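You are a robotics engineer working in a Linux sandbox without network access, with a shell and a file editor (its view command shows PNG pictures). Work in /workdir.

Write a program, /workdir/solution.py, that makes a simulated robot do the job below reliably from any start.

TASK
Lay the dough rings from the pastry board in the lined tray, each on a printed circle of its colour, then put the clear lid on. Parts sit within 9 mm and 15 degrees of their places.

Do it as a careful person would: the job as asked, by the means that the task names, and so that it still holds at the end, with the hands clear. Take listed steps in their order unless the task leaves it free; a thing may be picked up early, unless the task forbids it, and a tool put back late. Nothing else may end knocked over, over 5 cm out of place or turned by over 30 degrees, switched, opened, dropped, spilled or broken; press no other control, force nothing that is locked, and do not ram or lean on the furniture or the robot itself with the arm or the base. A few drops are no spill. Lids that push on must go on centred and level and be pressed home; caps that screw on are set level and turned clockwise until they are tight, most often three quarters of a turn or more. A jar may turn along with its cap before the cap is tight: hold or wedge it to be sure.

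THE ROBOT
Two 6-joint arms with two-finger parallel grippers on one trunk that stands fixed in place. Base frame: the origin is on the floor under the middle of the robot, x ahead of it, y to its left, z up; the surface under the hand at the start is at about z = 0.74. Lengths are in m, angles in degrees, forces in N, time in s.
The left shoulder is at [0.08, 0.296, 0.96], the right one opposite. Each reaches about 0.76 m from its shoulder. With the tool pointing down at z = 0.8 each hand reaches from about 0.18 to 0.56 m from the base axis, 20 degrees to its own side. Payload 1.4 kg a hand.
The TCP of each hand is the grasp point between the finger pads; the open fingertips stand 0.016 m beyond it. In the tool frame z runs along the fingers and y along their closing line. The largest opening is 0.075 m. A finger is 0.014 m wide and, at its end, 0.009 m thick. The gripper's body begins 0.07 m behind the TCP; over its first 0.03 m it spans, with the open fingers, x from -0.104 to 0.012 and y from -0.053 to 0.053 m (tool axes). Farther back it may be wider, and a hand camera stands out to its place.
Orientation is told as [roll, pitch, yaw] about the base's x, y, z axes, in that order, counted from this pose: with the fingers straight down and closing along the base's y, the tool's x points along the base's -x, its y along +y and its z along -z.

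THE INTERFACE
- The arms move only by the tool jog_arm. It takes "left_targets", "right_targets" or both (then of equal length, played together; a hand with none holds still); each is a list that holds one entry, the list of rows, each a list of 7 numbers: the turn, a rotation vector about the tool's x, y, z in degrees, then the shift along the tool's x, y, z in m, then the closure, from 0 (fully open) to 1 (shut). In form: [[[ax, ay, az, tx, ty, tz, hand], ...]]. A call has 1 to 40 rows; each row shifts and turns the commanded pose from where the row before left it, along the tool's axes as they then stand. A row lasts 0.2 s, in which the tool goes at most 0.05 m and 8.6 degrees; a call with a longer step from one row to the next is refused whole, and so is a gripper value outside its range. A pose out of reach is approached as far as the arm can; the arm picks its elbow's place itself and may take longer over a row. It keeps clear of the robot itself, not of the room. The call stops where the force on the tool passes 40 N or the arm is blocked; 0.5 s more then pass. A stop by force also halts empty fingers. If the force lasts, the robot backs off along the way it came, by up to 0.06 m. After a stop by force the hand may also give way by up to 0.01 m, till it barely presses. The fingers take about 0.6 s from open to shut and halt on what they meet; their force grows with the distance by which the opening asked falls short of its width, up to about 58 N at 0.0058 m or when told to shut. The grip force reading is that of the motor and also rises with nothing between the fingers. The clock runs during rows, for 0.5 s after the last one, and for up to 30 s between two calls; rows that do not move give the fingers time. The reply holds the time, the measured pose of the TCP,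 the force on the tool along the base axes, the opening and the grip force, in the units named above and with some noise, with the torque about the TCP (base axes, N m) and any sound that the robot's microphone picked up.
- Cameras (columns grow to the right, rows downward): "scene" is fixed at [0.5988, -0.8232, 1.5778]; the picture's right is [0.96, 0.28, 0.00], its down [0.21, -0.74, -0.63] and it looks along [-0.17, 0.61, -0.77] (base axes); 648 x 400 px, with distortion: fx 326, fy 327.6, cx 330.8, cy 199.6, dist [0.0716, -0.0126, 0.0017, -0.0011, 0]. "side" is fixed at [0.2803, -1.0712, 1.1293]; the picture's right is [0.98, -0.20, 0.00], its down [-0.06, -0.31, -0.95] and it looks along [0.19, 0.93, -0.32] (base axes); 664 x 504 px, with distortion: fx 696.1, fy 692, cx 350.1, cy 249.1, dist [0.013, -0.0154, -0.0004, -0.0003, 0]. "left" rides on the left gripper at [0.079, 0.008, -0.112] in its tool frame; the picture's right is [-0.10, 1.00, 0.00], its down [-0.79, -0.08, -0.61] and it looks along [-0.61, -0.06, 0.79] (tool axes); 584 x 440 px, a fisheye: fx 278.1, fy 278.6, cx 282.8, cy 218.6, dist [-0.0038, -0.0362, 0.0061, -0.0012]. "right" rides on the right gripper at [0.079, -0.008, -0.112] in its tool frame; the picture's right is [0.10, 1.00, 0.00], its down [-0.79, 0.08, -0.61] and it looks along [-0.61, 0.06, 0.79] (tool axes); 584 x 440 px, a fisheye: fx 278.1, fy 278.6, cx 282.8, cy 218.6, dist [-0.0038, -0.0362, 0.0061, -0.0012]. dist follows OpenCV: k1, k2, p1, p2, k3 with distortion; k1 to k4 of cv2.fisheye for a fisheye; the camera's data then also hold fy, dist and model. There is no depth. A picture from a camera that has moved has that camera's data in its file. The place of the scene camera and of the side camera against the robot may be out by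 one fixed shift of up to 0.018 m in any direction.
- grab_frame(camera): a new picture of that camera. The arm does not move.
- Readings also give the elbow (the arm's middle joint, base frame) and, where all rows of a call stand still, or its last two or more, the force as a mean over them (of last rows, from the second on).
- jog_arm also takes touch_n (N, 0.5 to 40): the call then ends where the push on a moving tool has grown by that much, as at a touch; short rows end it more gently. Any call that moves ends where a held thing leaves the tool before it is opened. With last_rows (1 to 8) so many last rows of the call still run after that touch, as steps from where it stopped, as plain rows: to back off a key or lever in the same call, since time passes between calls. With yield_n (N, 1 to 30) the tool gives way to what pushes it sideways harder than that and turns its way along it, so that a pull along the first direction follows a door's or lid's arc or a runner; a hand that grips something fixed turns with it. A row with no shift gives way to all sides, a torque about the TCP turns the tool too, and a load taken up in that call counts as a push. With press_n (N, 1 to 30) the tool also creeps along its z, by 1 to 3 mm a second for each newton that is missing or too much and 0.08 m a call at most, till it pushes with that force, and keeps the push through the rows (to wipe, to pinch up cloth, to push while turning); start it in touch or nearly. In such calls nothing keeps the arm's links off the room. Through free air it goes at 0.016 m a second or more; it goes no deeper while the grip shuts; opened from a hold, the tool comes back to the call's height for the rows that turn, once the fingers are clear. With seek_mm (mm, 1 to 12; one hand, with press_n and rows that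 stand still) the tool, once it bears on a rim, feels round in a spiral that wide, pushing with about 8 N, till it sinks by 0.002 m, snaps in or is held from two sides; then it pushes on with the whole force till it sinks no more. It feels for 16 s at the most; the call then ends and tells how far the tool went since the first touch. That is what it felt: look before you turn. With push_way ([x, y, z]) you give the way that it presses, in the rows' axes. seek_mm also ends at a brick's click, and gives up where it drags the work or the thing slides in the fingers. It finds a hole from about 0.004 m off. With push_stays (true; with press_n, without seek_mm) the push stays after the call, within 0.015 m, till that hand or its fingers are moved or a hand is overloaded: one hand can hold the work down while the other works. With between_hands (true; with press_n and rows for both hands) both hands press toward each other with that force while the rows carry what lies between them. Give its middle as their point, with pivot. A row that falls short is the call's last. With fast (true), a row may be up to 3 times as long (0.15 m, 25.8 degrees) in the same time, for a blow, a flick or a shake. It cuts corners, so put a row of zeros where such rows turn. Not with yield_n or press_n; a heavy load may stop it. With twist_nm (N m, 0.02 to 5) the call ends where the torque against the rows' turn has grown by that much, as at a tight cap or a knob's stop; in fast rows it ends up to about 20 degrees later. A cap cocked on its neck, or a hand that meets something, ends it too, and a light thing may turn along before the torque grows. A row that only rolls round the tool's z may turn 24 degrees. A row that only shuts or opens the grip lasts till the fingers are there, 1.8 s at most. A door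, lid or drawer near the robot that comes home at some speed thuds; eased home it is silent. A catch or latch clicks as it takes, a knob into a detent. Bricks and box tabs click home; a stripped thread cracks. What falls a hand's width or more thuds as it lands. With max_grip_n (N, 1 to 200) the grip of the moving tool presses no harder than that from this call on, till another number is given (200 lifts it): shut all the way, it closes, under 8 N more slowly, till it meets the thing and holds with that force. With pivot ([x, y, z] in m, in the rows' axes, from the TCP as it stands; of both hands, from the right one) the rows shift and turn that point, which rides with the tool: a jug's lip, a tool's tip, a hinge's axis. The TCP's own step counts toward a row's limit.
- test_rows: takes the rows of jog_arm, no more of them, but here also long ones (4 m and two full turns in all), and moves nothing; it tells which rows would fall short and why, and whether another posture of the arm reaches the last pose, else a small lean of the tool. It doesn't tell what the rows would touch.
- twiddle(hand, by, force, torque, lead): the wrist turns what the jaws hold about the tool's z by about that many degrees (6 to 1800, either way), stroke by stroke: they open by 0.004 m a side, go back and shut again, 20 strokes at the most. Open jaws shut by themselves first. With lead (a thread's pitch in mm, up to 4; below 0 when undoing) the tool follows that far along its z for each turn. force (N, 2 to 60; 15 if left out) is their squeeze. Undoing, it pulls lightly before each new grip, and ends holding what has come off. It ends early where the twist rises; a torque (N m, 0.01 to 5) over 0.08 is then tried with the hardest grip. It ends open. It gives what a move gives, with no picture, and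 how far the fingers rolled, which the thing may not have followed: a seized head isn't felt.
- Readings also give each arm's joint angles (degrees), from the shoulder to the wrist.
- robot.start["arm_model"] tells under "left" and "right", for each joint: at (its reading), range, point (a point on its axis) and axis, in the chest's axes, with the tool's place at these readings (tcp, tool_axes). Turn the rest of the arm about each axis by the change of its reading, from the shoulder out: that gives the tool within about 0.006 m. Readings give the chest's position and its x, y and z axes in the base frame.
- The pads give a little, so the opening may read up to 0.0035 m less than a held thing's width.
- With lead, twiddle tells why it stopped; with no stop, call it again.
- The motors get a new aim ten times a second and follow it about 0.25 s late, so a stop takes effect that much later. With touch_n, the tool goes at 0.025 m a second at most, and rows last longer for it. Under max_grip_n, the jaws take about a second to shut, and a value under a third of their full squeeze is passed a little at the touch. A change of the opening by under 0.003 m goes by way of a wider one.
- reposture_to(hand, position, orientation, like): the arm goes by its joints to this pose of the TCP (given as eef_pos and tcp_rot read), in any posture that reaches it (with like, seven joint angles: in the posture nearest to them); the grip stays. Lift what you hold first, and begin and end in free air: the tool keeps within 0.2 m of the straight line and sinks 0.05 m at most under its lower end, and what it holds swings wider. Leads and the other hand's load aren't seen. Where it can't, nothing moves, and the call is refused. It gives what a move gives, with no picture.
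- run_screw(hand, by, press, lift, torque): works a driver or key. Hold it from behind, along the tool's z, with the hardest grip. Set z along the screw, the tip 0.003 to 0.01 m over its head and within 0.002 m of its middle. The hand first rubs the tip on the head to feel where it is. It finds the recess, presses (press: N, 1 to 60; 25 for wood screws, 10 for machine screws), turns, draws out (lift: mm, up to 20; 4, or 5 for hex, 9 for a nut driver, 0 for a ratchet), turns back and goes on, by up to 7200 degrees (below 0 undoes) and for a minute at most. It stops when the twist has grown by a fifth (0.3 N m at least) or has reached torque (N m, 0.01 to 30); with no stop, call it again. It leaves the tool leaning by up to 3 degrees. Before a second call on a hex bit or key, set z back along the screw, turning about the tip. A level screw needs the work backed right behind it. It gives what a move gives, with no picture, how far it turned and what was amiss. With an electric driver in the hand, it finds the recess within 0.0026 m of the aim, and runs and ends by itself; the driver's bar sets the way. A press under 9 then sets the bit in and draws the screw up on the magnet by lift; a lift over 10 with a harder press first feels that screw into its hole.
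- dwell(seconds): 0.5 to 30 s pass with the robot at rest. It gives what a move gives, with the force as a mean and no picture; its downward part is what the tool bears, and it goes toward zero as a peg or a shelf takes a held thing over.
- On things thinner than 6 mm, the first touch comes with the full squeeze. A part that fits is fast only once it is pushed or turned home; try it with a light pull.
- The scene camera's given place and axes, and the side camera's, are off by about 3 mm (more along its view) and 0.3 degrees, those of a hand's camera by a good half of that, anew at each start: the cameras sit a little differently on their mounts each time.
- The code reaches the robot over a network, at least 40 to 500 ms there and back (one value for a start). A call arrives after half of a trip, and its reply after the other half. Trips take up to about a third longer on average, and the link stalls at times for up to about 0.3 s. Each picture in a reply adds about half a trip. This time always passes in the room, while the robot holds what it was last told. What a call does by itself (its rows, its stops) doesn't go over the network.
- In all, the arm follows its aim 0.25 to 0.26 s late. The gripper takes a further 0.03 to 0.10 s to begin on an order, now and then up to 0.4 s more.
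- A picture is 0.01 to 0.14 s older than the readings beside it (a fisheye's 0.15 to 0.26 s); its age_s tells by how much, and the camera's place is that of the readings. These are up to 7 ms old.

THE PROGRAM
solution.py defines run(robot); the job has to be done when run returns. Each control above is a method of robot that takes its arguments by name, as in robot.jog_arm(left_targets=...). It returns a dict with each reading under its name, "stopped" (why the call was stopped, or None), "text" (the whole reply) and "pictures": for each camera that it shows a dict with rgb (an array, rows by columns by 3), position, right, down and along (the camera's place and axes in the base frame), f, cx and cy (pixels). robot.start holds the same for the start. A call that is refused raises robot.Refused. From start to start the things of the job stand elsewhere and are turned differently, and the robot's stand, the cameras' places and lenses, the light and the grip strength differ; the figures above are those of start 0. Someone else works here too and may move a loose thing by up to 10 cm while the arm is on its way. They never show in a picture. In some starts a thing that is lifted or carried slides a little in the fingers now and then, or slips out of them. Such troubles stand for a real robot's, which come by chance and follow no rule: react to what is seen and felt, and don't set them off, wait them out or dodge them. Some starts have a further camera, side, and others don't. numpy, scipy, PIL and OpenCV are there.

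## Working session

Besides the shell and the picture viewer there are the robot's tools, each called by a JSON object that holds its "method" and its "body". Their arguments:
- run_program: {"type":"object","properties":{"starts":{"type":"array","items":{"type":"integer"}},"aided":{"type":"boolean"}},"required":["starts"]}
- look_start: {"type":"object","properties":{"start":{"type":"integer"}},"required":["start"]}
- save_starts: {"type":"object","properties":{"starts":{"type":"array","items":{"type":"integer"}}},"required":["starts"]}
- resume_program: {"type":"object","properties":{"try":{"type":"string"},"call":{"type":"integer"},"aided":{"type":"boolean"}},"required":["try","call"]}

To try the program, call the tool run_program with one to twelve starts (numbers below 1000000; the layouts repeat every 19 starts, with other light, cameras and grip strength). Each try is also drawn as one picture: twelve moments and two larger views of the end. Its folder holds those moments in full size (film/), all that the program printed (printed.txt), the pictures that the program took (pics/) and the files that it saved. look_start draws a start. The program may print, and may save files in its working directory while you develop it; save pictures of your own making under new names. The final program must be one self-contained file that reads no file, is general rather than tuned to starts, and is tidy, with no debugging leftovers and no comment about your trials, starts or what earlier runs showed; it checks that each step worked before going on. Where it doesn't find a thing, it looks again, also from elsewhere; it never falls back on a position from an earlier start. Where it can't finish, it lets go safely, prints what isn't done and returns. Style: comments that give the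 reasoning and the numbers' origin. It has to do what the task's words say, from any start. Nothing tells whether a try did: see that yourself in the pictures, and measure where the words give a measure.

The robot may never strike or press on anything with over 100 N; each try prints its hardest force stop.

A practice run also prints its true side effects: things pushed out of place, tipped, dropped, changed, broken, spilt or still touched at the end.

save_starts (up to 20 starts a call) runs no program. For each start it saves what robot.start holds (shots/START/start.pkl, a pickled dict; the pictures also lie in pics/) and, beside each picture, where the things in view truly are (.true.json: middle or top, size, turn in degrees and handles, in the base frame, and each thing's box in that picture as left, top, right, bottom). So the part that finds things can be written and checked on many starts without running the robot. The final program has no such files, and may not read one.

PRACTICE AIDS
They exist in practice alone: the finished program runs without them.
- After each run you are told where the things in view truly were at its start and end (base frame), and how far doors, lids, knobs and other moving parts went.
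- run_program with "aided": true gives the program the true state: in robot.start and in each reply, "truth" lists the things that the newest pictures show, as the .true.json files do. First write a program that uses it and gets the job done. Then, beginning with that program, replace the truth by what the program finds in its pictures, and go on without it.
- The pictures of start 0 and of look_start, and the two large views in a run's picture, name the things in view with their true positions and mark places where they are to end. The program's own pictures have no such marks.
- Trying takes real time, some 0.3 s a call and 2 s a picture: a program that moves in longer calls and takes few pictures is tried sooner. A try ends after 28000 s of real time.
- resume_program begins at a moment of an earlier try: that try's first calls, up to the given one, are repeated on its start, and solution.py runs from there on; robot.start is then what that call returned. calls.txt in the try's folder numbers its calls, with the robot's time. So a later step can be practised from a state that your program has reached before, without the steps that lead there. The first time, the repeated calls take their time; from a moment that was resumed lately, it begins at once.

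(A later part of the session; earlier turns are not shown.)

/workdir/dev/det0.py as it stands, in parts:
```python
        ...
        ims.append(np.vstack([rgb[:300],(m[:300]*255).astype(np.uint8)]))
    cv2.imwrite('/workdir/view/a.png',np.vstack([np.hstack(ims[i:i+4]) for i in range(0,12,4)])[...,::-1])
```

{"method": "run_program", "body": {"starts": [1900,1901,1902,1903,1904,1905,1906,1907,1908,1909]}}

```text
start 1900: the program ran to its end; ended at 831 s after 383 calls; force stops 0; side effects: none; picture: runs/026_start1900/film.png
truly, at the start (base frame, m): lined tray middle [0.454, -0.203, 0.761], turned -90.0 degrees; plain dough ring middle [0.267, 0.255, 0.757], turned -88.0 degrees; plain dough ring middle [0.417, -0.009, 0.757], turned 1.0 degrees; plain dough ring middle [0.344, 0.304, 0.748], turned 10.0 degrees; plain dough ring middle [0.287, 0.079, 0.757], turned -136.0 degrees; plain dough ring middle [0.636, -0.022, 0.748], turned 149.0 degrees; cocoa dough ring middle [0.358, 0.223, 0.757], turned -2.0 degrees; cocoa dough ring middle [0.502, -0.013, 0.757], turned -143.0 degrees; cocoa dough ring middle [0.288, 0.151, 0.757], turned 157.0 degrees; cocoa dough ring middle [0.359, 0.078, 0.757], turned 132.0 degrees; cocoa dough ring middle [0.436, 0.176, 0.757], turned -47.0 degrees; pandan dough ring middle [0.287, 0.007, 0.757], turned -69.0 degrees; pandan dough ring middle [0.478, 0.31, 0.748], turned -128.0 degrees; pandan dough ring middle [0.688, 0.164, 0.748], turned 67.0 degrees; pandan dough ring middle [0.666, 0.252, 0.748], turned 47.0 degrees; pandan dough ring middle [0.431, 0.079, 0.757], turned 40.0 degrees
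truly, at the end (base frame, m): lined tray middle [0.456, -0.202, 0.761], turned -91.0 degrees; plain dough ring middle [0.399, -0.141, 0.752], turned -80.0 degrees; plain dough ring middle [0.575, -0.138, 0.752], turned 3.0 degrees; plain dough ring middle [0.455, -0.14, 0.752], turned -94.0 degrees; plain dough ring middle [0.515, -0.139, 0.752], turned -176.0 degrees; plain dough ring middle [0.34, -0.137, 0.752], turned -176.0 degrees; cocoa dough ring middle [0.339, -0.202, 0.752], turned -61.0 degrees; cocoa dough ring middle [0.572, -0.202, 0.752], turned -166.0 degrees; cocoa dough ring middle [0.399, -0.2, 0.752], turned 116.0 degrees; cocoa dough ring middle [0.516, -0.203, 0.752], turned 98.0 degrees; cocoa dough ring middle [0.456, -0.201, 0.752], turned -91.0 degrees; pandan dough ring middle [0.512, -0.266, 0.752], turned -53.0 degrees; pandan dough ring middle [0.454, -0.262, 0.752], turned -177.0 degrees; pandan dough ring middle [0.338, -0.264, 0.752], turned 21.0 degrees; pandan dough ring middle [0.396, -0.265, 0.752], turned 6.0 degrees; pandan dough ring middle [0.573, -0.266, 0.752], turned 33.0 degrees
Setback: a ring is not where it was
The rings lie on their circles and the lid is on.

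start 1901: the program ran to its end; ended at 789 s after 412 calls; force stops 0; side effects: none; picture: runs/026_start1901/film.png
truly, at the start (base frame, m): lined tray middle [0.42, -0.195, 0.761], turned -90.0 degrees; plain dough ring middle [0.255, 0.316, 0.748], turned 143.0 degrees; plain dough ring middle [0.539, -0.019, 0.757], turned 179.0 degrees; plain dough ring middle [0.486, 0.354, 0.748], turned 172.0 degrees; plain dough ring middle [0.287, 0.079, 0.757], turned -136.0 degrees; plain dough ring middle [0.738, 0.143, 0.748], turned -10.0 degrees; cocoa dough ring middle [0.358, 0.223, 0.757], turned -2.0 degrees; cocoa dough ring middle [0.428, -0.026, 0.757], turned -84.0 degrees; cocoa dough ring middle [0.288, 0.151, 0.757], turned 157.0 degrees; cocoa dough ring middle [0.359, 0.078, 0.757], turned 132.0 degrees; cocoa dough ring middle [0.483, 0.236, 0.757], turned -129.0 degrees; pandan dough ring middle [0.287, 0.007, 0.757], turned -69.0 degrees; pandan dough ring middle [0.63, 0.085, 0.748], turned -124.0 degrees; pandan dough ring middle [0.49, 0.137, 0.757], turned 107.0 degrees; pandan dough ring middle [0.383, 0.335, 0.748], turned 164.0 degrees; pandan dough ring middle [0.463, 0.056, 0.757], turned -32.0 degrees
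truly, at the end (base frame, m): lined tray middle [0.421, -0.195, 0.761], turned -90.0 degrees; plain dough ring middle [0.357, -0.132, 0.752], turned 22.0 degrees; plain dough ring middle [0.538, -0.132, 0.752], turned 132.0 degrees; plain dough ring middle [0.481, -0.133, 0.752], turned 114.0 degrees; plain dough ring middle [0.419, -0.13, 0.752], turned -134.0 degrees; plain dough ring middle [0.303, -0.133, 0.752], turned -31.0 degrees; cocoa dough ring middle [0.362, -0.196, 0.752], turned -80.0 degrees; cocoa dough ring middle [0.478, -0.196, 0.752], turned -150.0 degrees; cocoa dough ring middle [0.422, -0.196, 0.752], turned 90.0 degrees; cocoa dough ring middle [0.538, -0.196, 0.752], turned 93.0 degrees; cocoa dough ring middle [0.302, -0.193, 0.752], turned 169.0 degrees; pandan dough ring middle [0.48, -0.258, 0.752], turned -83.0 degrees; pandan dough ring middle [0.303, -0.259, 0.752], turned -159.0 degrees; pandan dough ring middle [0.423, -0.259, 0.752], turned 110.0 degrees; pandan dough ring middle [0.364, -0.26, 0.752], turned 112.0 degrees; pandan dough ring middle [0.537, -0.261, 0.752], turned -34.0 degrees
Setback: the right arm stopped: stopped in row 10 (right hand): the held thing left the tool; the commanded pose is now the measured one
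Setback: the right arm stopped: stopped in row 11 (right hand): the held thing left the tool; the commanded pose is now the measured one
The rings lie on their circles and the lid is on.

start 1902: the program ran to its end; ended at 796 s after 376 calls; force stops 0; side effects: none; picture: runs/026_start1902/film.png
truly, at the start (base frame, m): lined tray middle [0.53, -0.103, 0.761], turned -92.0 degrees; plain dough ring middle [0.387, 0.323, 0.757], turned 90.0 degrees; plain dough ring middle [0.459, 0.107, 0.757], turned -161.0 degrees; plain dough ring middle [0.531, 0.251, 0.757], turned -27.0 degrees; plain dough ring middle [0.387, 0.179, 0.757], turned -136.0 degrees; plain dough ring middle [0.659, 0.135, 0.753], turned 111.0 degrees; cocoa dough ring middle [0.458, 0.323, 0.757], turned -2.0 degrees; cocoa dough ring middle [0.542, 0.113, 0.757], turned 161.0 degrees; cocoa dough ring middle [0.388, 0.251, 0.757], turned 157.0 degrees; cocoa dough ring middle [0.492, 0.442, 0.748], turned 167.0 degrees; cocoa dough ring middle [0.7, 0.351, 0.748], turned 29.0 degrees; pandan dough ring middle [0.387, 0.107, 0.757], turned -69.0 degrees; pandan dough ring middle [0.531, 0.324, 0.757], turned -94.0 degrees; pandan dough ring middle [0.574, 0.431, 0.748], turned 174.0 degrees; pandan dough ring middle [0.4, 0.47, 0.748], turned 58.0 degrees; pandan dough ring middle [0.636, 0.241, 0.757], turned -177.0 degrees
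truly, at the end (base frame, m): lined tray middle [0.531, -0.105, 0.761], turned -92.0 degrees; plain dough ring middle [0.479, -0.038, 0.752], turned 35.0 degrees; plain dough ring middle [0.653, -0.043, 0.752], turned 167.0 degrees; plain dough ring middle [0.534, -0.04, 0.752], turned -68.0 degrees; plain dough ring middle [0.593, -0.042, 0.752], turned -148.0 degrees; plain dough ring middle [0.418, -0.038, 0.752], turned 79.0 degrees; cocoa dough ring middle [0.53, -0.107, 0.752], turned -45.0 degrees; cocoa dough ring middle [0.65, -0.108, 0.752], turned 120.0 degrees; cocoa dough ring middle [0.59, -0.107, 0.752], turned 111.0 degrees; cocoa dough ring middle [0.474, -0.103, 0.752], turned 112.0 degrees; cocoa dough ring middle [0.412, -0.102, 0.752], turned 13.0 degrees; pandan dough ring middle [0.644, -0.173, 0.752], turned -85.0 degrees; pandan dough ring middle [0.586, -0.17, 0.752], turned -131.0 degrees; pandan dough ring middle [0.469, -0.167, 0.752], turned 106.0 degrees; pandan dough ring middle [0.529, -0.168, 0.752], turned 16.0 degrees; pandan dough ring middle [0.412, -0.164, 0.752], turned 136.0 degrees
The rings lie on their circles and the lid is on.

start 1903: the program ran to its end; ended at 888 s after 445 calls; force stops 0; side effects: none; picture: runs/026_start1903/film.png
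truly, at the start (base frame, m): lined tray middle [0.509, -0.189, 0.761], turned -91.0 degrees; plain dough ring middle [0.337, 0.223, 0.757], turned 90.0 degrees; plain dough ring middle [0.409, 0.007, 0.757], turned -161.0 degrees; plain dough ring middle [0.498, 0.213, 0.757], turned -106.0 degrees; plain dough ring middle [0.337, 0.079, 0.757], turned -136.0 degrees; plain dough ring middle [0.609, 0.119, 0.753], turned -118.0 degrees; cocoa dough ring middle [0.411, 0.31, 0.748], turned -173.0 degrees; cocoa dough ring middle [0.74, 0.121, 0.748], turned 151.0 degrees; cocoa dough ring middle [0.338, 0.151, 0.757], turned 157.0 degrees; cocoa dough ring middle [0.409, 0.078, 0.757], turned 132.0 degrees; cocoa dough ring middle [0.33, 0.304, 0.748], turned -156.0 degrees; pandan dough ring middle [0.337, 0.007, 0.757], turned -69.0 degrees; pandan dough ring middle [0.505, 0.323, 0.748], turned -74.0 degrees; pandan dough ring middle [0.661, 0.011, 0.748], turned 108.0 degrees; pandan dough ring middle [0.63, 0.313, 0.748], turned -13.0 degrees; pandan dough ring middle [0.497, 0.012, 0.757], turned 168.0 degrees
truly, at the end (base frame, m): lined tray middle [0.51, -0.189, 0.761], turned -91.0 degrees; plain dough ring middle [0.455, -0.123, 0.752], turned 51.0 degrees; plain dough ring middle [0.628, -0.13, 0.752], turned -160.0 degrees; plain dough ring middle [0.511, -0.127, 0.752], turned -154.0 degrees; plain dough ring middle [0.57, -0.126, 0.752], turned 111.0 degrees; plain dough ring middle [0.395, -0.127, 0.752], turned -167.0 degrees; cocoa dough ring middle [0.512, -0.19, 0.752], turned 5.0 degrees; cocoa dough ring middle [0.395, -0.188, 0.752], turned 128.0 degrees; cocoa dough ring middle [0.57, -0.189, 0.752], turned 96.0 degrees; cocoa dough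 ring middle [0.627, -0.191, 0.752], turned 96.0 degrees; cocoa dough ring middle [0.454, -0.187, 0.752], turned 98.0 degrees; pandan dough ring middle [0.625, -0.256, 0.752], turned -78.0 degrees; pandan dough ring middle [0.507, -0.253, 0.752], turned -74.0 degrees; pandan dough ring middle [0.393, -0.251, 0.752], turned 131.0 degrees; pandan dough ring middle [0.449, -0.253, 0.752], turned -61.0 degrees; pandan dough ring middle [0.569, -0.252, 0.752], turned 180.0 degrees
Setback: the right arm stopped: stopped in row 19 (right hand): the held thing left the tool; the commanded pose is now the measured one
The rings lie on their circles and the lid is on.

start 1904: the program ran to its end; ended at 695 s after 368 calls; force stops 0; side effects: none; picture: runs/026_start1904/film.png
truly, at the start (base frame, m): lined tray middle [0.484, -0.203, 0.761], turned -89.0 degrees; plain dough ring middle [0.3, 0.233, 0.757], turned -9.0 degrees; plain dough ring middle [0.45, -0.003, 0.757], turned 9.0 degrees; plain dough ring middle [0.52, 0.301, 0.748], turned -11.0 degrees; plain dough ring middle [0.337, 0.079, 0.757], turned -136.0 degrees; plain dough ring middle [0.644, 0.026, 0.748], turned -70.0 degrees; cocoa dough ring middle [0.314, 0.337, 0.748], turned 163.0 degrees; cocoa dough ring middle [0.648, 0.302, 0.748], turned -80.0 degrees; cocoa dough ring middle [0.338, 0.151, 0.757], turned 157.0 degrees; cocoa dough ring middle [0.459, 0.077, 0.757], turned -6.0 degrees; cocoa dough ring middle [0.369, 0.246, 0.757], turned 2.0 degrees; pandan dough ring middle [0.541, 0.073, 0.757], turned -92.0 degrees; pandan dough ring middle [0.481, 0.224, 0.757], turned -94.0 degrees; pandan dough ring middle [0.756, 0.035, 0.748], turned -166.0 degrees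; pandan dough ring middle [0.409, 0.151, 0.757], turned 65.0 degrees; pandan dough ring middle [0.519, 0.145, 0.757], turned -88.0 degrees
truly, at the end (base frame, m): lined tray middle [0.485, -0.201, 0.761], turned -90.0 degrees; plain dough ring middle [0.428, -0.14, 0.752], turned -10.0 degrees; plain dough ring middle [0.603, -0.135, 0.752], turned 10.0 degrees; plain dough ring middle [0.485, -0.138, 0.752], turned -127.0 degrees; plain dough ring middle [0.543, -0.138, 0.752], turned -154.0 degrees; plain dough ring middle [0.371, -0.134, 0.752], turned -86.0 degrees; cocoa dough ring middle [0.427, -0.2, 0.752], turned 80.0 degrees; cocoa dough ring middle [0.367, -0.202, 0.752], turned -101.0 degrees; cocoa dough ring middle [0.543, -0.2, 0.752], turned 110.0 degrees; cocoa dough ring middle [0.602, -0.202, 0.752], turned -40.0 degrees; cocoa dough ring middle [0.484, -0.201, 0.752], turned -64.0 degrees; pandan dough ring middle [0.543, -0.263, 0.752], turned -84.0 degrees; pandan dough ring middle [0.428, -0.263, 0.752], turned -131.0 degrees; pandan dough ring middle [0.369, -0.264, 0.752], turned 160.0 degrees; pandan dough ring middle [0.604, -0.265, 0.752], turned 45.0 degrees; pandan dough ring middle [0.485, -0.263, 0.752], turned -176.0 degrees
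The rings lie on their circles and the lid is on.

start 1905: the program ran to its end; ended at 766 s after 380 calls; force stops 0; side effects: none; picture: runs/026_start1905/film.png
truly, at the start (base frame, m): lined tray middle [0.496, -0.205, 0.761], turned -88.0 degrees; plain dough ring middle [0.332, 0.312, 0.748], turned -160.0 degrees; plain dough ring middle [0.415, 0.001, 0.757], turned -159.0 degrees; plain dough ring middle [0.504, 0.108, 0.757], turned -9.0 degrees; plain dough ring middle [0.341, 0.071, 0.757], turned -134.0 degrees; plain dough ring middle [0.692, 0.039, 0.748], turned 152.0 degrees; cocoa dough ring middle [0.409, 0.218, 0.757], turned 0.0 degrees; cocoa dough ring middle [0.487, 0.003, 0.757], turned 109.0 degrees; cocoa dough ring middle [0.301, 0.173, 0.757], turned 113.0 degrees; cocoa dough ring middle [0.415, 0.327, 0.748], turned 1.0 degrees; cocoa dough ring middle [0.615, 0.324, 0.748], turned -79.0 degrees; pandan dough ring middle [0.343, 0.0, 0.757], turned -67.0 degrees; pandan dough ring middle [0.482, 0.22, 0.757], turned -92.0 degrees; pandan dough ring middle [0.676, 0.147, 0.748], turned -4.0 degrees; pandan dough ring middle [0.431, 0.105, 0.757], turned -92.0 degrees; pandan dough ring middle [0.566, -0.018, 0.757], turned 26.0 degrees
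truly, at the end (base frame, m): lined tray middle [0.495, -0.199, 0.761], turned -87.0 degrees; plain dough ring middle [0.435, -0.14, 0.752], turned 166.0 degrees; plain dough ring middle [0.553, -0.132, 0.752], turned -150.0 degrees; plain dough ring middle [0.492, -0.134, 0.752], turned -32.0 degrees; plain dough ring middle [0.609, -0.131, 0.752], turned -145.0 degrees; plain dough ring middle [0.377, -0.139, 0.752], turned 126.0 degrees; cocoa dough ring middle [0.554, -0.197, 0.752], turned -21.0 degrees; cocoa dough ring middle [0.612, -0.194, 0.752], turned 85.0 degrees; cocoa dough ring middle [0.495, -0.199, 0.752], turned 87.0 degrees; cocoa dough ring middle [0.437, -0.203, 0.752], turned -15.0 degrees; cocoa dough ring middle [0.379, -0.205, 0.752], turned -103.0 degrees; pandan dough ring middle [0.614, -0.257, 0.752], turned -151.0 degrees; pandan dough ring middle [0.441, -0.267, 0.752], turned 140.0 degrees; pandan dough ring middle [0.382, -0.27, 0.752], turned -33.0 degrees; pandan dough ring middle [0.557, -0.261, 0.752], turned -87.0 degrees; pandan dough ring middle [0.497, -0.265, 0.752], turned 73.0 degrees
The rings lie on their circles and the lid is on.

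start 1906: the program ran to its end; ended at 694 s after 355 calls; force stops 0; side effects: none; picture: runs/026_start1906/film.png
truly, at the start (base frame, m): lined tray middle [0.52, -0.095, 0.761], turned -90.0 degrees; plain dough ring middle [0.387, 0.323, 0.757], turned 90.0 degrees; plain dough ring middle [0.459, 0.107, 0.757], turned -161.0 degrees; plain dough ring middle [0.489, 0.459, 0.748], turned 139.0 degrees; plain dough ring middle [0.358, 0.168, 0.757], turned -13.0 degrees; plain dough ring middle [0.539, 0.167, 0.757], turned 82.0 degrees; cocoa dough ring middle [0.627, 0.451, 0.748], turned 96.0 degrees; cocoa dough ring middle [0.568, 0.081, 0.757], turned 4.0 degrees; cocoa dough ring middle [0.388, 0.251, 0.757], turned 157.0 degrees; cocoa dough ring middle [0.459, 0.178, 0.757], turned 132.0 degrees; cocoa dough ring middle [0.748, 0.086, 0.748], turned -20.0 degrees; pandan dough ring middle [0.336, 0.084, 0.754], turned -93.0 degrees; pandan dough ring middle [0.504, 0.283, 0.757], turned 12.0 degrees; pandan dough ring middle [0.775, 0.372, 0.748], turned -4.0 degrees; pandan dough ring middle [0.715, 0.19, 0.748], turned 23.0 degrees; pandan dough ring middle [0.399, 0.461, 0.748], turned -32.0 degrees
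truly, at the end (base frame, m): lined tray middle [0.522, -0.098, 0.761], turned -90.0 degrees; plain dough ring middle [0.524, -0.032, 0.752], turned 37.0 degrees; plain dough ring middle [0.643, -0.033, 0.752], turned 178.0 degrees; plain dough ring middle [0.404, -0.034, 0.752], turned 80.0 degrees; plain dough ring middle [0.463, -0.035, 0.752], turned -35.0 degrees; plain dough ring middle [0.578, -0.035, 0.752], turned 48.0 degrees; cocoa dough ring middle [0.462, -0.097, 0.752], turned 48.0 degrees; cocoa dough ring middle [0.521, -0.094, 0.752], turned -13.0 degrees; cocoa dough ring middle [0.581, -0.099, 0.752], turned 41.0 degrees; cocoa dough ring middle [0.641, -0.097, 0.752], turned 100.0 degrees; cocoa dough ring middle [0.406, -0.097, 0.752], turned -46.0 degrees; pandan dough ring middle [0.633, -0.162, 0.752], turned -73.0 degrees; pandan dough ring middle [0.58, -0.161, 0.752], turned -20.0 degrees; pandan dough ring middle [0.403, -0.161, 0.752], turned -55.0 degrees; pandan dough ring middle [0.462, -0.161, 0.752], turned -18.0 degrees; pandan dough ring middle [0.519, -0.161, 0.752], turned -110.0 degrees
The rings lie on their circles and the lid is on.

start 1907: the program ran to its end; ended at 637 s after 349 calls; force stops 0; side effects: none; picture: runs/026_start1907/film.png
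truly, at the start (base frame, m): lined tray middle [0.504, -0.204, 0.761], turned -91.0 degrees; plain dough ring middle [0.473, 0.353, 0.748], turned -16.0 degrees; plain dough ring middle [0.566, 0.025, 0.757], turned -58.0 degrees; plain dough ring middle [0.481, 0.151, 0.757], turned -27.0 degrees; plain dough ring middle [0.315, 0.078, 0.757], turned -5.0 degrees; plain dough ring middle [0.67, 0.079, 0.748], turned -136.0 degrees; cocoa dough ring middle [0.408, 0.223, 0.757], turned -2.0 degrees; cocoa dough ring middle [0.481, 0.006, 0.757], turned 107.0 degrees; cocoa dough ring middle [0.332, 0.195, 0.757], turned -168.0 degrees; cocoa dough ring middle [0.409, 0.078, 0.757], turned 132.0 degrees; cocoa dough ring middle [0.604, 0.24, 0.754], turned 28.0 degrees; pandan dough ring middle [0.279, -0.01, 0.753], turned 166.0 degrees; pandan dough ring middle [0.299, 0.305, 0.748], turned -82.0 degrees; pandan dough ring middle [0.553, 0.152, 0.757], turned -119.0 degrees; pandan dough ring middle [0.392, 0.338, 0.748], turned 100.0 degrees; pandan dough ring middle [0.747, -0.068, 0.748], turned 47.0 degrees
truly, at the end (base frame, m): lined tray middle [0.503, -0.204, 0.761], turned -91.0 degrees; plain dough ring middle [0.449, -0.138, 0.752], turned -75.0 degrees; plain dough ring middle [0.621, -0.14, 0.752], turned -52.0 degrees; plain dough ring middle [0.505, -0.138, 0.752], turned -25.0 degrees; plain dough ring middle [0.564, -0.14, 0.752], turned -30.0 degrees; plain dough ring middle [0.387, -0.137, 0.752], turned -158.0 degrees; cocoa dough ring middle [0.442, -0.205, 0.752], turned -27.0 degrees; cocoa dough ring middle [0.56, -0.205, 0.752], turned 81.0 degrees; cocoa dough ring middle [0.503, -0.203, 0.752], turned 130.0 degrees; cocoa dough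 ring middle [0.621, -0.208, 0.752], turned 94.0 degrees; cocoa dough ring middle [0.382, -0.2, 0.752], turned -8.0 degrees; pandan dough ring middle [0.562, -0.268, 0.752], turned 168.0 degrees; pandan dough ring middle [0.443, -0.267, 0.752], turned -77.0 degrees; pandan dough ring middle [0.62, -0.269, 0.752], turned 158.0 degrees; pandan dough ring middle [0.503, -0.268, 0.752], turned 51.0 degrees; pandan dough ring middle [0.384, -0.268, 0.752], turned 83.0 degrees
The rings lie on their circles and the lid is on.

start 1908: the program ran to its end; ended at 822 s after 436 calls; force stops 1, the hardest at 40 N; side effects: none; picture: runs/026_start1908/film.png
truly, at the start (base frame, m): lined tray middle [0.47, -0.195, 0.761], turned -90.0 degrees; plain dough ring middle [0.337, 0.223, 0.757], turned 90.0 degrees; plain dough ring middle [0.409, 0.007, 0.757], turned -161.0 degrees; plain dough ring middle [0.481, 0.151, 0.757], turned -27.0 degrees; plain dough ring middle [0.337, 0.079, 0.757], turned -136.0 degrees; plain dough ring middle [0.513, -0.002, 0.757], turned 55.0 degrees; cocoa dough ring middle [0.408, 0.223, 0.757], turned -2.0 degrees; cocoa dough ring middle [0.688, -0.006, 0.748], turned 166.0 degrees; cocoa dough ring middle [0.338, 0.151, 0.757], turned 157.0 degrees; cocoa dough ring middle [0.409, 0.078, 0.757], turned 132.0 degrees; cocoa dough ring middle [0.701, 0.107, 0.748], turned 105.0 degrees; pandan dough ring middle [0.337, 0.007, 0.757], turned -69.0 degrees; pandan dough ring middle [0.484, 0.356, 0.748], turned -132.0 degrees; pandan dough ring middle [0.61, 0.171, 0.753], turned 1.0 degrees; pandan dough ring middle [0.397, 0.37, 0.748], turned 127.0 degrees; pandan dough ring middle [0.599, 0.351, 0.748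], turned 108.0 degrees
truly, at the end (base frame, m): lined tray middle [0.47, -0.195, 0.761], turned -90.0 degrees; plain dough ring middle [0.411, -0.132, 0.752], turned 61.0 degrees; plain dough ring middle [0.587, -0.13, 0.752], turned -162.0 degrees; plain dough ring middle [0.354, -0.13, 0.752], turned -32.0 degrees; plain dough ring middle [0.47, -0.13, 0.752], turned -151.0 degrees; plain dough ring middle [0.53, -0.13, 0.752], turned 71.0 degrees; cocoa dough ring middle [0.47, -0.195, 0.752], turned -123.0 degrees; cocoa dough ring middle [0.411, -0.196, 0.752], turned 152.0 degrees; cocoa dough ring middle [0.53, -0.194, 0.752], turned 98.0 degrees; cocoa dough ring middle [0.587, -0.194, 0.752], turned 95.0 degrees; cocoa dough ring middle [0.355, -0.195, 0.752], turned 94.0 degrees; pandan dough ring middle [0.586, -0.261, 0.752], turned -72.0 degrees; pandan dough ring middle [0.527, -0.256, 0.752], turned 172.0 degrees; pandan dough ring middle [0.351, -0.26, 0.752], turned -56.0 degrees; pandan dough ring middle [0.47, -0.26, 0.752], turned 80.0 degrees; pandan dough ring middle [0.412, -0.26, 0.752], turned 53.0 degrees
Setback: the left arm stopped: stopped in row 5 (left hand): the force on the tool passed its limit at 40 N (the readings are from after the stop); the commanded pose is now the measured one
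The rings lie on their circles and the lid is on.

start 1909: the program ran to its end; ended at 786 s after 409 calls; force stops 0; side effects: none; picture: runs/026_start1909/film.png
truly, at the start (base frame, m): lined tray middle [0.47, -0.195, 0.761], turned -90.0 degrees; plain dough ring middle [0.312, 0.196, 0.757], turned -68.0 degrees; plain dough ring middle [0.409, 0.007, 0.757], turned -161.0 degrees; plain dough ring middle [0.481, 0.151, 0.757], turned -27.0 degrees; plain dough ring middle [0.304, 0.089, 0.757], turned -36.0 degrees; plain dough ring middle [0.595, 0.001, 0.757], turned 171.0 degrees; cocoa dough ring middle [0.408, 0.223, 0.757], turned -2.0 degrees; cocoa dough ring middle [0.577, 0.1, 0.757], turned -98.0 degrees; cocoa dough ring middle [0.419, 0.319, 0.748], turned 95.0 degrees; cocoa dough ring middle [0.409, 0.078, 0.757], turned 132.0 degrees; cocoa dough ring middle [0.606, 0.269, 0.754], turned 131.0 degrees; pandan dough ring middle [0.312, -0.011, 0.757], turned 61.0 degrees; pandan dough ring middle [0.481, 0.224, 0.757], turned -94.0 degrees; pandan dough ring middle [0.732, 0.162, 0.748], turned 43.0 degrees; pandan dough ring middle [0.309, 0.358, 0.748], turned -63.0 degrees; pandan dough ring middle [0.687, 0.008, 0.748], turned 3.0 degrees
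truly, at the end (base frame, m): lined tray middle [0.471, -0.194, 0.761], turned -91.0 degrees; plain dough ring middle [0.473, -0.13, 0.752], turned -81.0 degrees; plain dough ring middle [0.591, -0.131, 0.752], turned -164.0 degrees; plain dough ring middle [0.532, -0.132, 0.752], turned -26.0 degrees; plain dough ring middle [0.416, -0.13, 0.752], turned -47.0 degrees; plain dough ring middle [0.357, -0.129, 0.752], turned -159.0 degrees; cocoa dough ring middle [0.529, -0.196, 0.752], turned -65.0 degrees; cocoa dough ring middle [0.411, -0.193, 0.752], turned -125.0 degrees; cocoa dough ring middle [0.471, -0.194, 0.752], turned -36.0 degrees; cocoa dough ring middle [0.591, -0.195, 0.752], turned 95.0 degrees; cocoa dough ring middle [0.354, -0.197, 0.752], turned 107.0 degrees; pandan dough ring middle [0.585, -0.261, 0.752], turned 51.0 degrees; pandan dough ring middle [0.528, -0.258, 0.752], turned -125.0 degrees; pandan dough ring middle [0.47, -0.259, 0.752], turned 12.0 degrees; pandan dough ring middle [0.352, -0.258, 0.752], turned -92.0 degrees; pandan dough ring middle [0.412, -0.259, 0.752], turned -23.0 degrees
Setback: a ring is not where it was
The rings lie on their circles and the lid is on.
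```

```bash
cd /workdir/dev; cat > meas.py <<'E'
import sys,numpy as np
# each line: start, tray x y turn, then 15 rings x y (mm; plain, cocoa, pandan)
for l in sys.stdin:
    v=np.array(l.split(),float)
    if not len(v): continue
    a=np.radians(v[3]+90); R=np.array([[np.cos(a),-np.sin(a)],[np.sin(a),np.cos(a)]]); P=(v[4:].reshape(15,2)-v[1:3])@R
    col=np.round(P[:,0]/58.7); d=np.hypot(P[:,0]-col*58.7,P[:,1]-np.repeat([64.3,0,-64.3],5))
    print(int(v[0]),'each circle once:',all(sorted(c)==[-2,-1,0,1,2] for c in col.reshape(3,5)),'worst %.1f mean %.1f mm'%(d.max(),d.mean()))
E
python3 meas.py <<'E'
1900 456 -202 -91 399 -141 575 -138 455 -140 515 -139 340 -137 339 -202 572 -202 399 -200 516 -203 456 -201 512 -266 454 -262 338 -264 396 -265 573 -266
1901 421 -195 -90 357 -132 538 -132 481 -133 419 -130 303 -133 362 -196 478 -196 422 -196 538 -196 302 -193 480 -258 303 -259 423 -259 364 -260 537 -261
1902 531 -105 -92 479 -38 653 -43 534 -40 593 -42 418 -38 530 -107 650 -108 590 -107 474 -103 412 -102 644 -173 586 -170 469 -167 529 -168 412 -164
1903 510 -189 -91 455 -123 628 -130 511 -127 570 -126 395 -127 512 -190 395 -188 570 -189 627 -191 454 -187 625 -256 507 -253 393 -251 449 -253 569 -252
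1904 485 -201 -90 428 -140 603 -135 485 -138 543 -138 371 -134 427 -200 367 -202 543 -200 602 -202 484 -201 543 -263 428 -263 369 -264 604 -265 485 -263
1905 495 -199 -87 435 -140 553 -132 492 -134 609 -131 377 -139 554 -197 612 -194 495 -199 437 -203 379 -205 614 -257 441 -267 382 -270 557 -261 497 -265
1906 522 -98 -90 524 -32 643 -33 404 -34 463 -35 578 -35 462 -97 521 -94 581 -99 641 -97 406 -97 633 -162 580 -161 403 -161 462 -161 519 -161
1907 503 -204 -91 449 -138 621 -140 505 -138 564 -140 387 -137 442 -205 560 -205 503 -203 621 -208 382 -200 562 -268 443 -267 620 -269 503 -268 384 -268
1908 470 -195 -90 411 -132 587 -130 354 -130 470 -130 530 -130 470 -195 411 -196 530 -194 587 -194 355 -195 586 -261 527 -256 351 -260 470 -260 412 -260
1909 471 -194 -91 473 -130 591 -131 532 -132 416 -130 357 -129 529 -196 411 -193 471 -194 591 -195 354 -197 585 -261 528 -258 470 -259 352 -258 412 -259
E
cat > lids.py <<'E'
import sys,glob,cv2,numpy as np
ims=[]
for d in sorted(glob.glob(f'/workdir/runs/{sys.argv[1]}_*')):
    f=sorted(glob.glob(d+'/pics/*right.png')+glob.glob(d+'/pics/*left.png'),key=lambda f:int(f.split('/')[-1].split('_')[0]))[-1]
    s=cv2.imread(sorted(glob.glob(d+'/film/11_*'))[0]); h,w=s.shape[:2]
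    s=cv2.resize(s[int(h*.3):int(h*.8),int(w*.3):int(w*.7)],(320,247),interpolation=cv2.INTER_CUBIC)
    im=np.vstack([s,cv2.resize(cv2.imread(f),(320,241),interpolation=cv2.INTER_AREA)]); cv2.putText(im,d.split('start')[1],(4,18),0,.6,(0,255,255),2); ims.append(im)
while len(ims)%5: ims.append(0*ims[0])
cv2.imwrite('/workdir/view/a.png',np.vstack([np.hstack(ims[i:i+5]) for i in range(0,len(ims),5)]))
E
ls ../runs/026_start1900/pics | tail -3; python3 lids.py 026; for s in 1901 1903 1908; do grep -n -i -B1 -A1 "stopped" ../runs/026_start$s/calls.txt | cut -c1-200; done
```

```text
1900 each circle once: True worst 4.4 mean 2.0 mm
1901 each circle once: True worst 5.5 mean 2.0 mm
1902 each circle once: True worst 4.5 mean 1.9 mm
1903 each circle once: True worst 4.5 mean 2.1 mm
1904 each circle once: True worst 4.3 mean 2.0 mm
1905 each circle once: True worst 3.2 mean 1.6 mm
1906 each circle once: True worst 6.4 mean 2.5 mm
1907 each circle once: True worst 4.1 mean 1.9 mm
1908 each circle once: True worst 3.7 mean 1.4 mm
1909 each circle once: True worst 5.1 mean 1.9 mm
423_right.png
431_right.json
431_right.png
```

View /workdir/view/a.png

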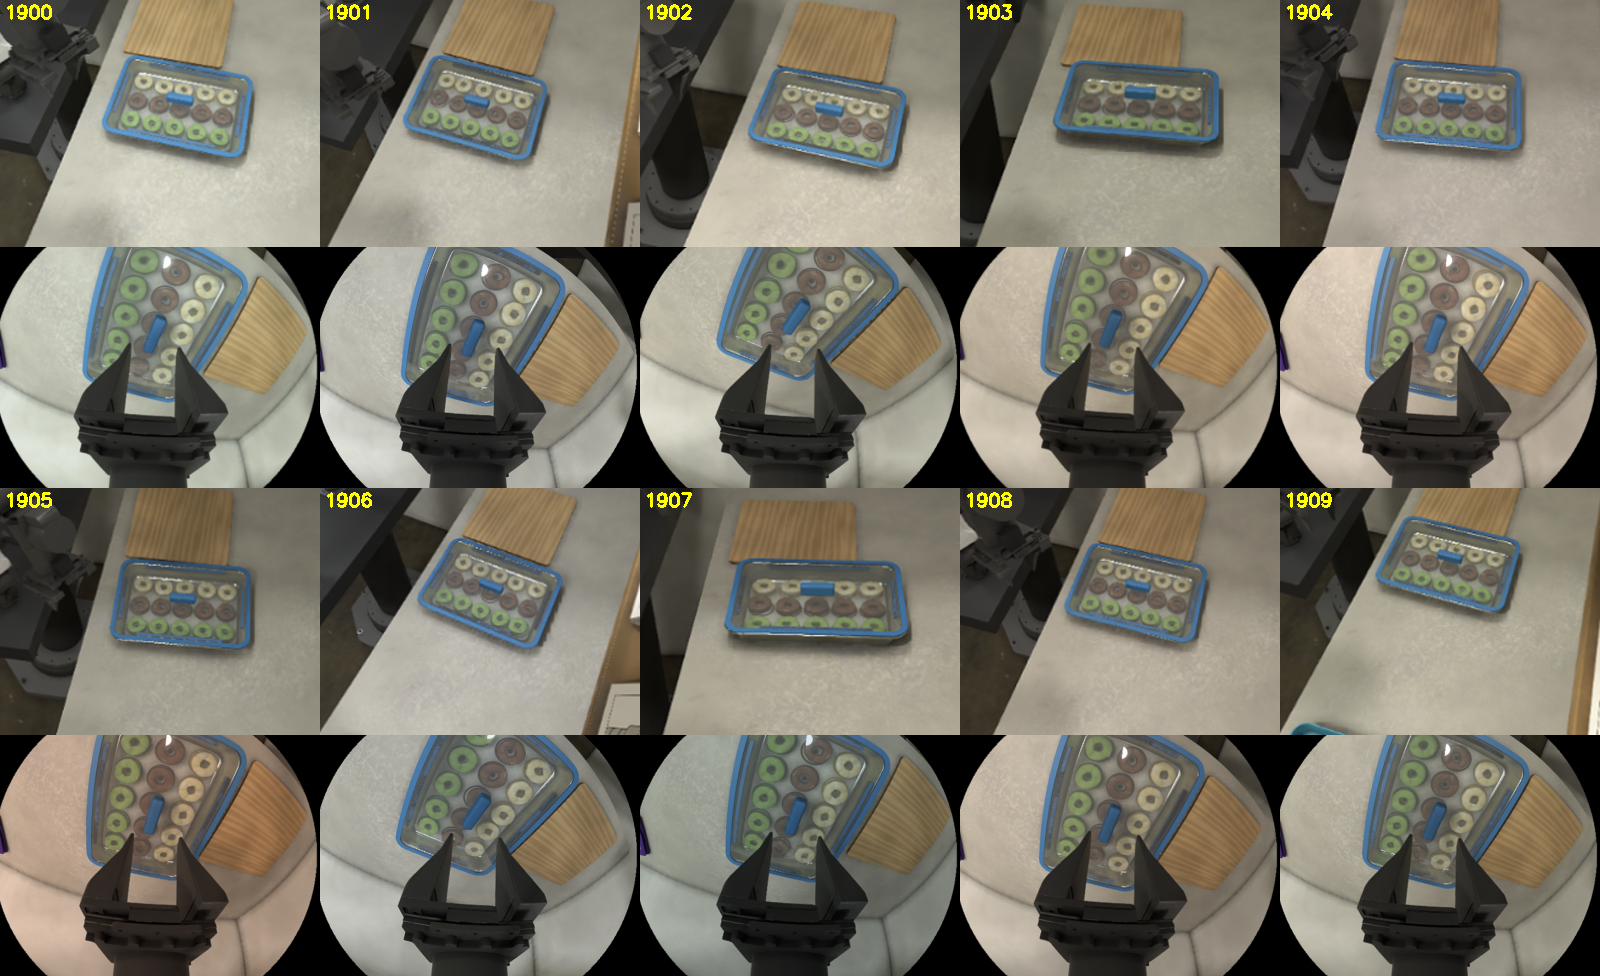

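```bash
cd /workdir/runs; head -5 026_start1908/calls.txt | cut -c1-160; for s in 1901 1903 1908; do echo == $s $(wc -l < 026_start$s/calls.txt); grep -n -B4 -A1 "reposture" 026_start$s/calls.txt | cut -c1-110 | tail -n +10 | head -22; done
```

```text
1 2.5 s jog_arm
2 3.5 s jog_arm
3 4.3 s reposture_to
4 6.8 s jog_arm
5 6.9 s grab_frame
== 1901 412
16:16 30.9 s reposture_to
17-17 34.9 s jog_arm
--
117-117 221.0 s jog_arm
118-118 222.5 s dwell
119-119 223.5 s jog_arm
120-120 224.5 s jog_arm
121:121 225.5 s reposture_to
122-122 228.7 s jog_arm
--
175-175 334.1 s jog_arm
176-176 334.2 s grab_frame
177-177 339.3 s jog_arm
178-178 340.3 s jog_arm
179:179 341.1 s reposture_to
180-180 347.7 s jog_arm
== 1903 445
16:16 32.0 s reposture_to
17-17 36.0 s jog_arm
--
185-185 364.1 s jog_arm
186-186 365.8 s dwell
187-187 366.8 s jog_arm
188-188 367.9 s jog_arm
189:189 368.8 s reposture_to
190-190 372.3 s jog_arm
== 1908 436
16:16 31.2 s reposture_to
17-17 35.3 s jog_arm
--
307-307 586.2 s jog_arm
308-308 587.9 s dwell
309-309 589.7 s jog_arm
310-310 592.1 s jog_arm
311:311 592.9 s reposture_to
312-312 595.4 s jog_arm
```

```bash
cd /workdir/dev; cat > around.py <<'E'
import sys,glob,cv2,numpy as np
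# run call ... : the two pictures before that call and the two after (pictures are the grab_frame calls in order)
rows=[]
for run,call in zip(sys.argv[1::2],map(int,sys.argv[2::2])):
    d='/workdir/runs/'+run; g=[int(l.split()[0]) for l in open(d+'/calls.txt') if 'grab_frame' in l]
    P=sorted(glob.glob(d+'/pics/*.png'),key=lambda f:int(f.split('/')[-1].split('_')[0])); P=P[len(P)-len(g):]
    k=sum(c<call for c in g); ims=[]
    for j in (k-2,k-1,k,k+1):
        im=cv2.resize(cv2.imread(P[j]),(350,264),interpolation=cv2.INTER_AREA); cv2.putText(im,f'{run[9:]} {g[j]}',(4,18),0,.6,(0,255,255),2); ims.append(im)
    rows.append(np.hstack(ims))
cv2.imwrite('/workdir/view/a.png',np.vstack(rows))
E
python3 around.py 026_start1901 117 026_start1901 173 026_start1903 185 026_start1908 307; sed -n 296,312p ../runs/026_start1908/calls.txt | tr '\n' ';'
```

```text
296 568.2 s jog_arm;297 569.7 s jog_arm;298 571.1 s jog_arm;299 572.5 s jog_arm;300 573.8 s jog_arm;301 576.0 s jog_arm;302 576.1 s grab_frame;303 581.8 s jog_arm;304 581.9 s grab_frame;305 584.3 s jog_arm;306 584.4 s grab_frame;307 586.2 s jog_arm;308 587.9 s dwell;309 589.7 s jog_arm;310 592.1 s jog_arm;311 592.9 s reposture_to;312 595.4 s jog_arm;
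```

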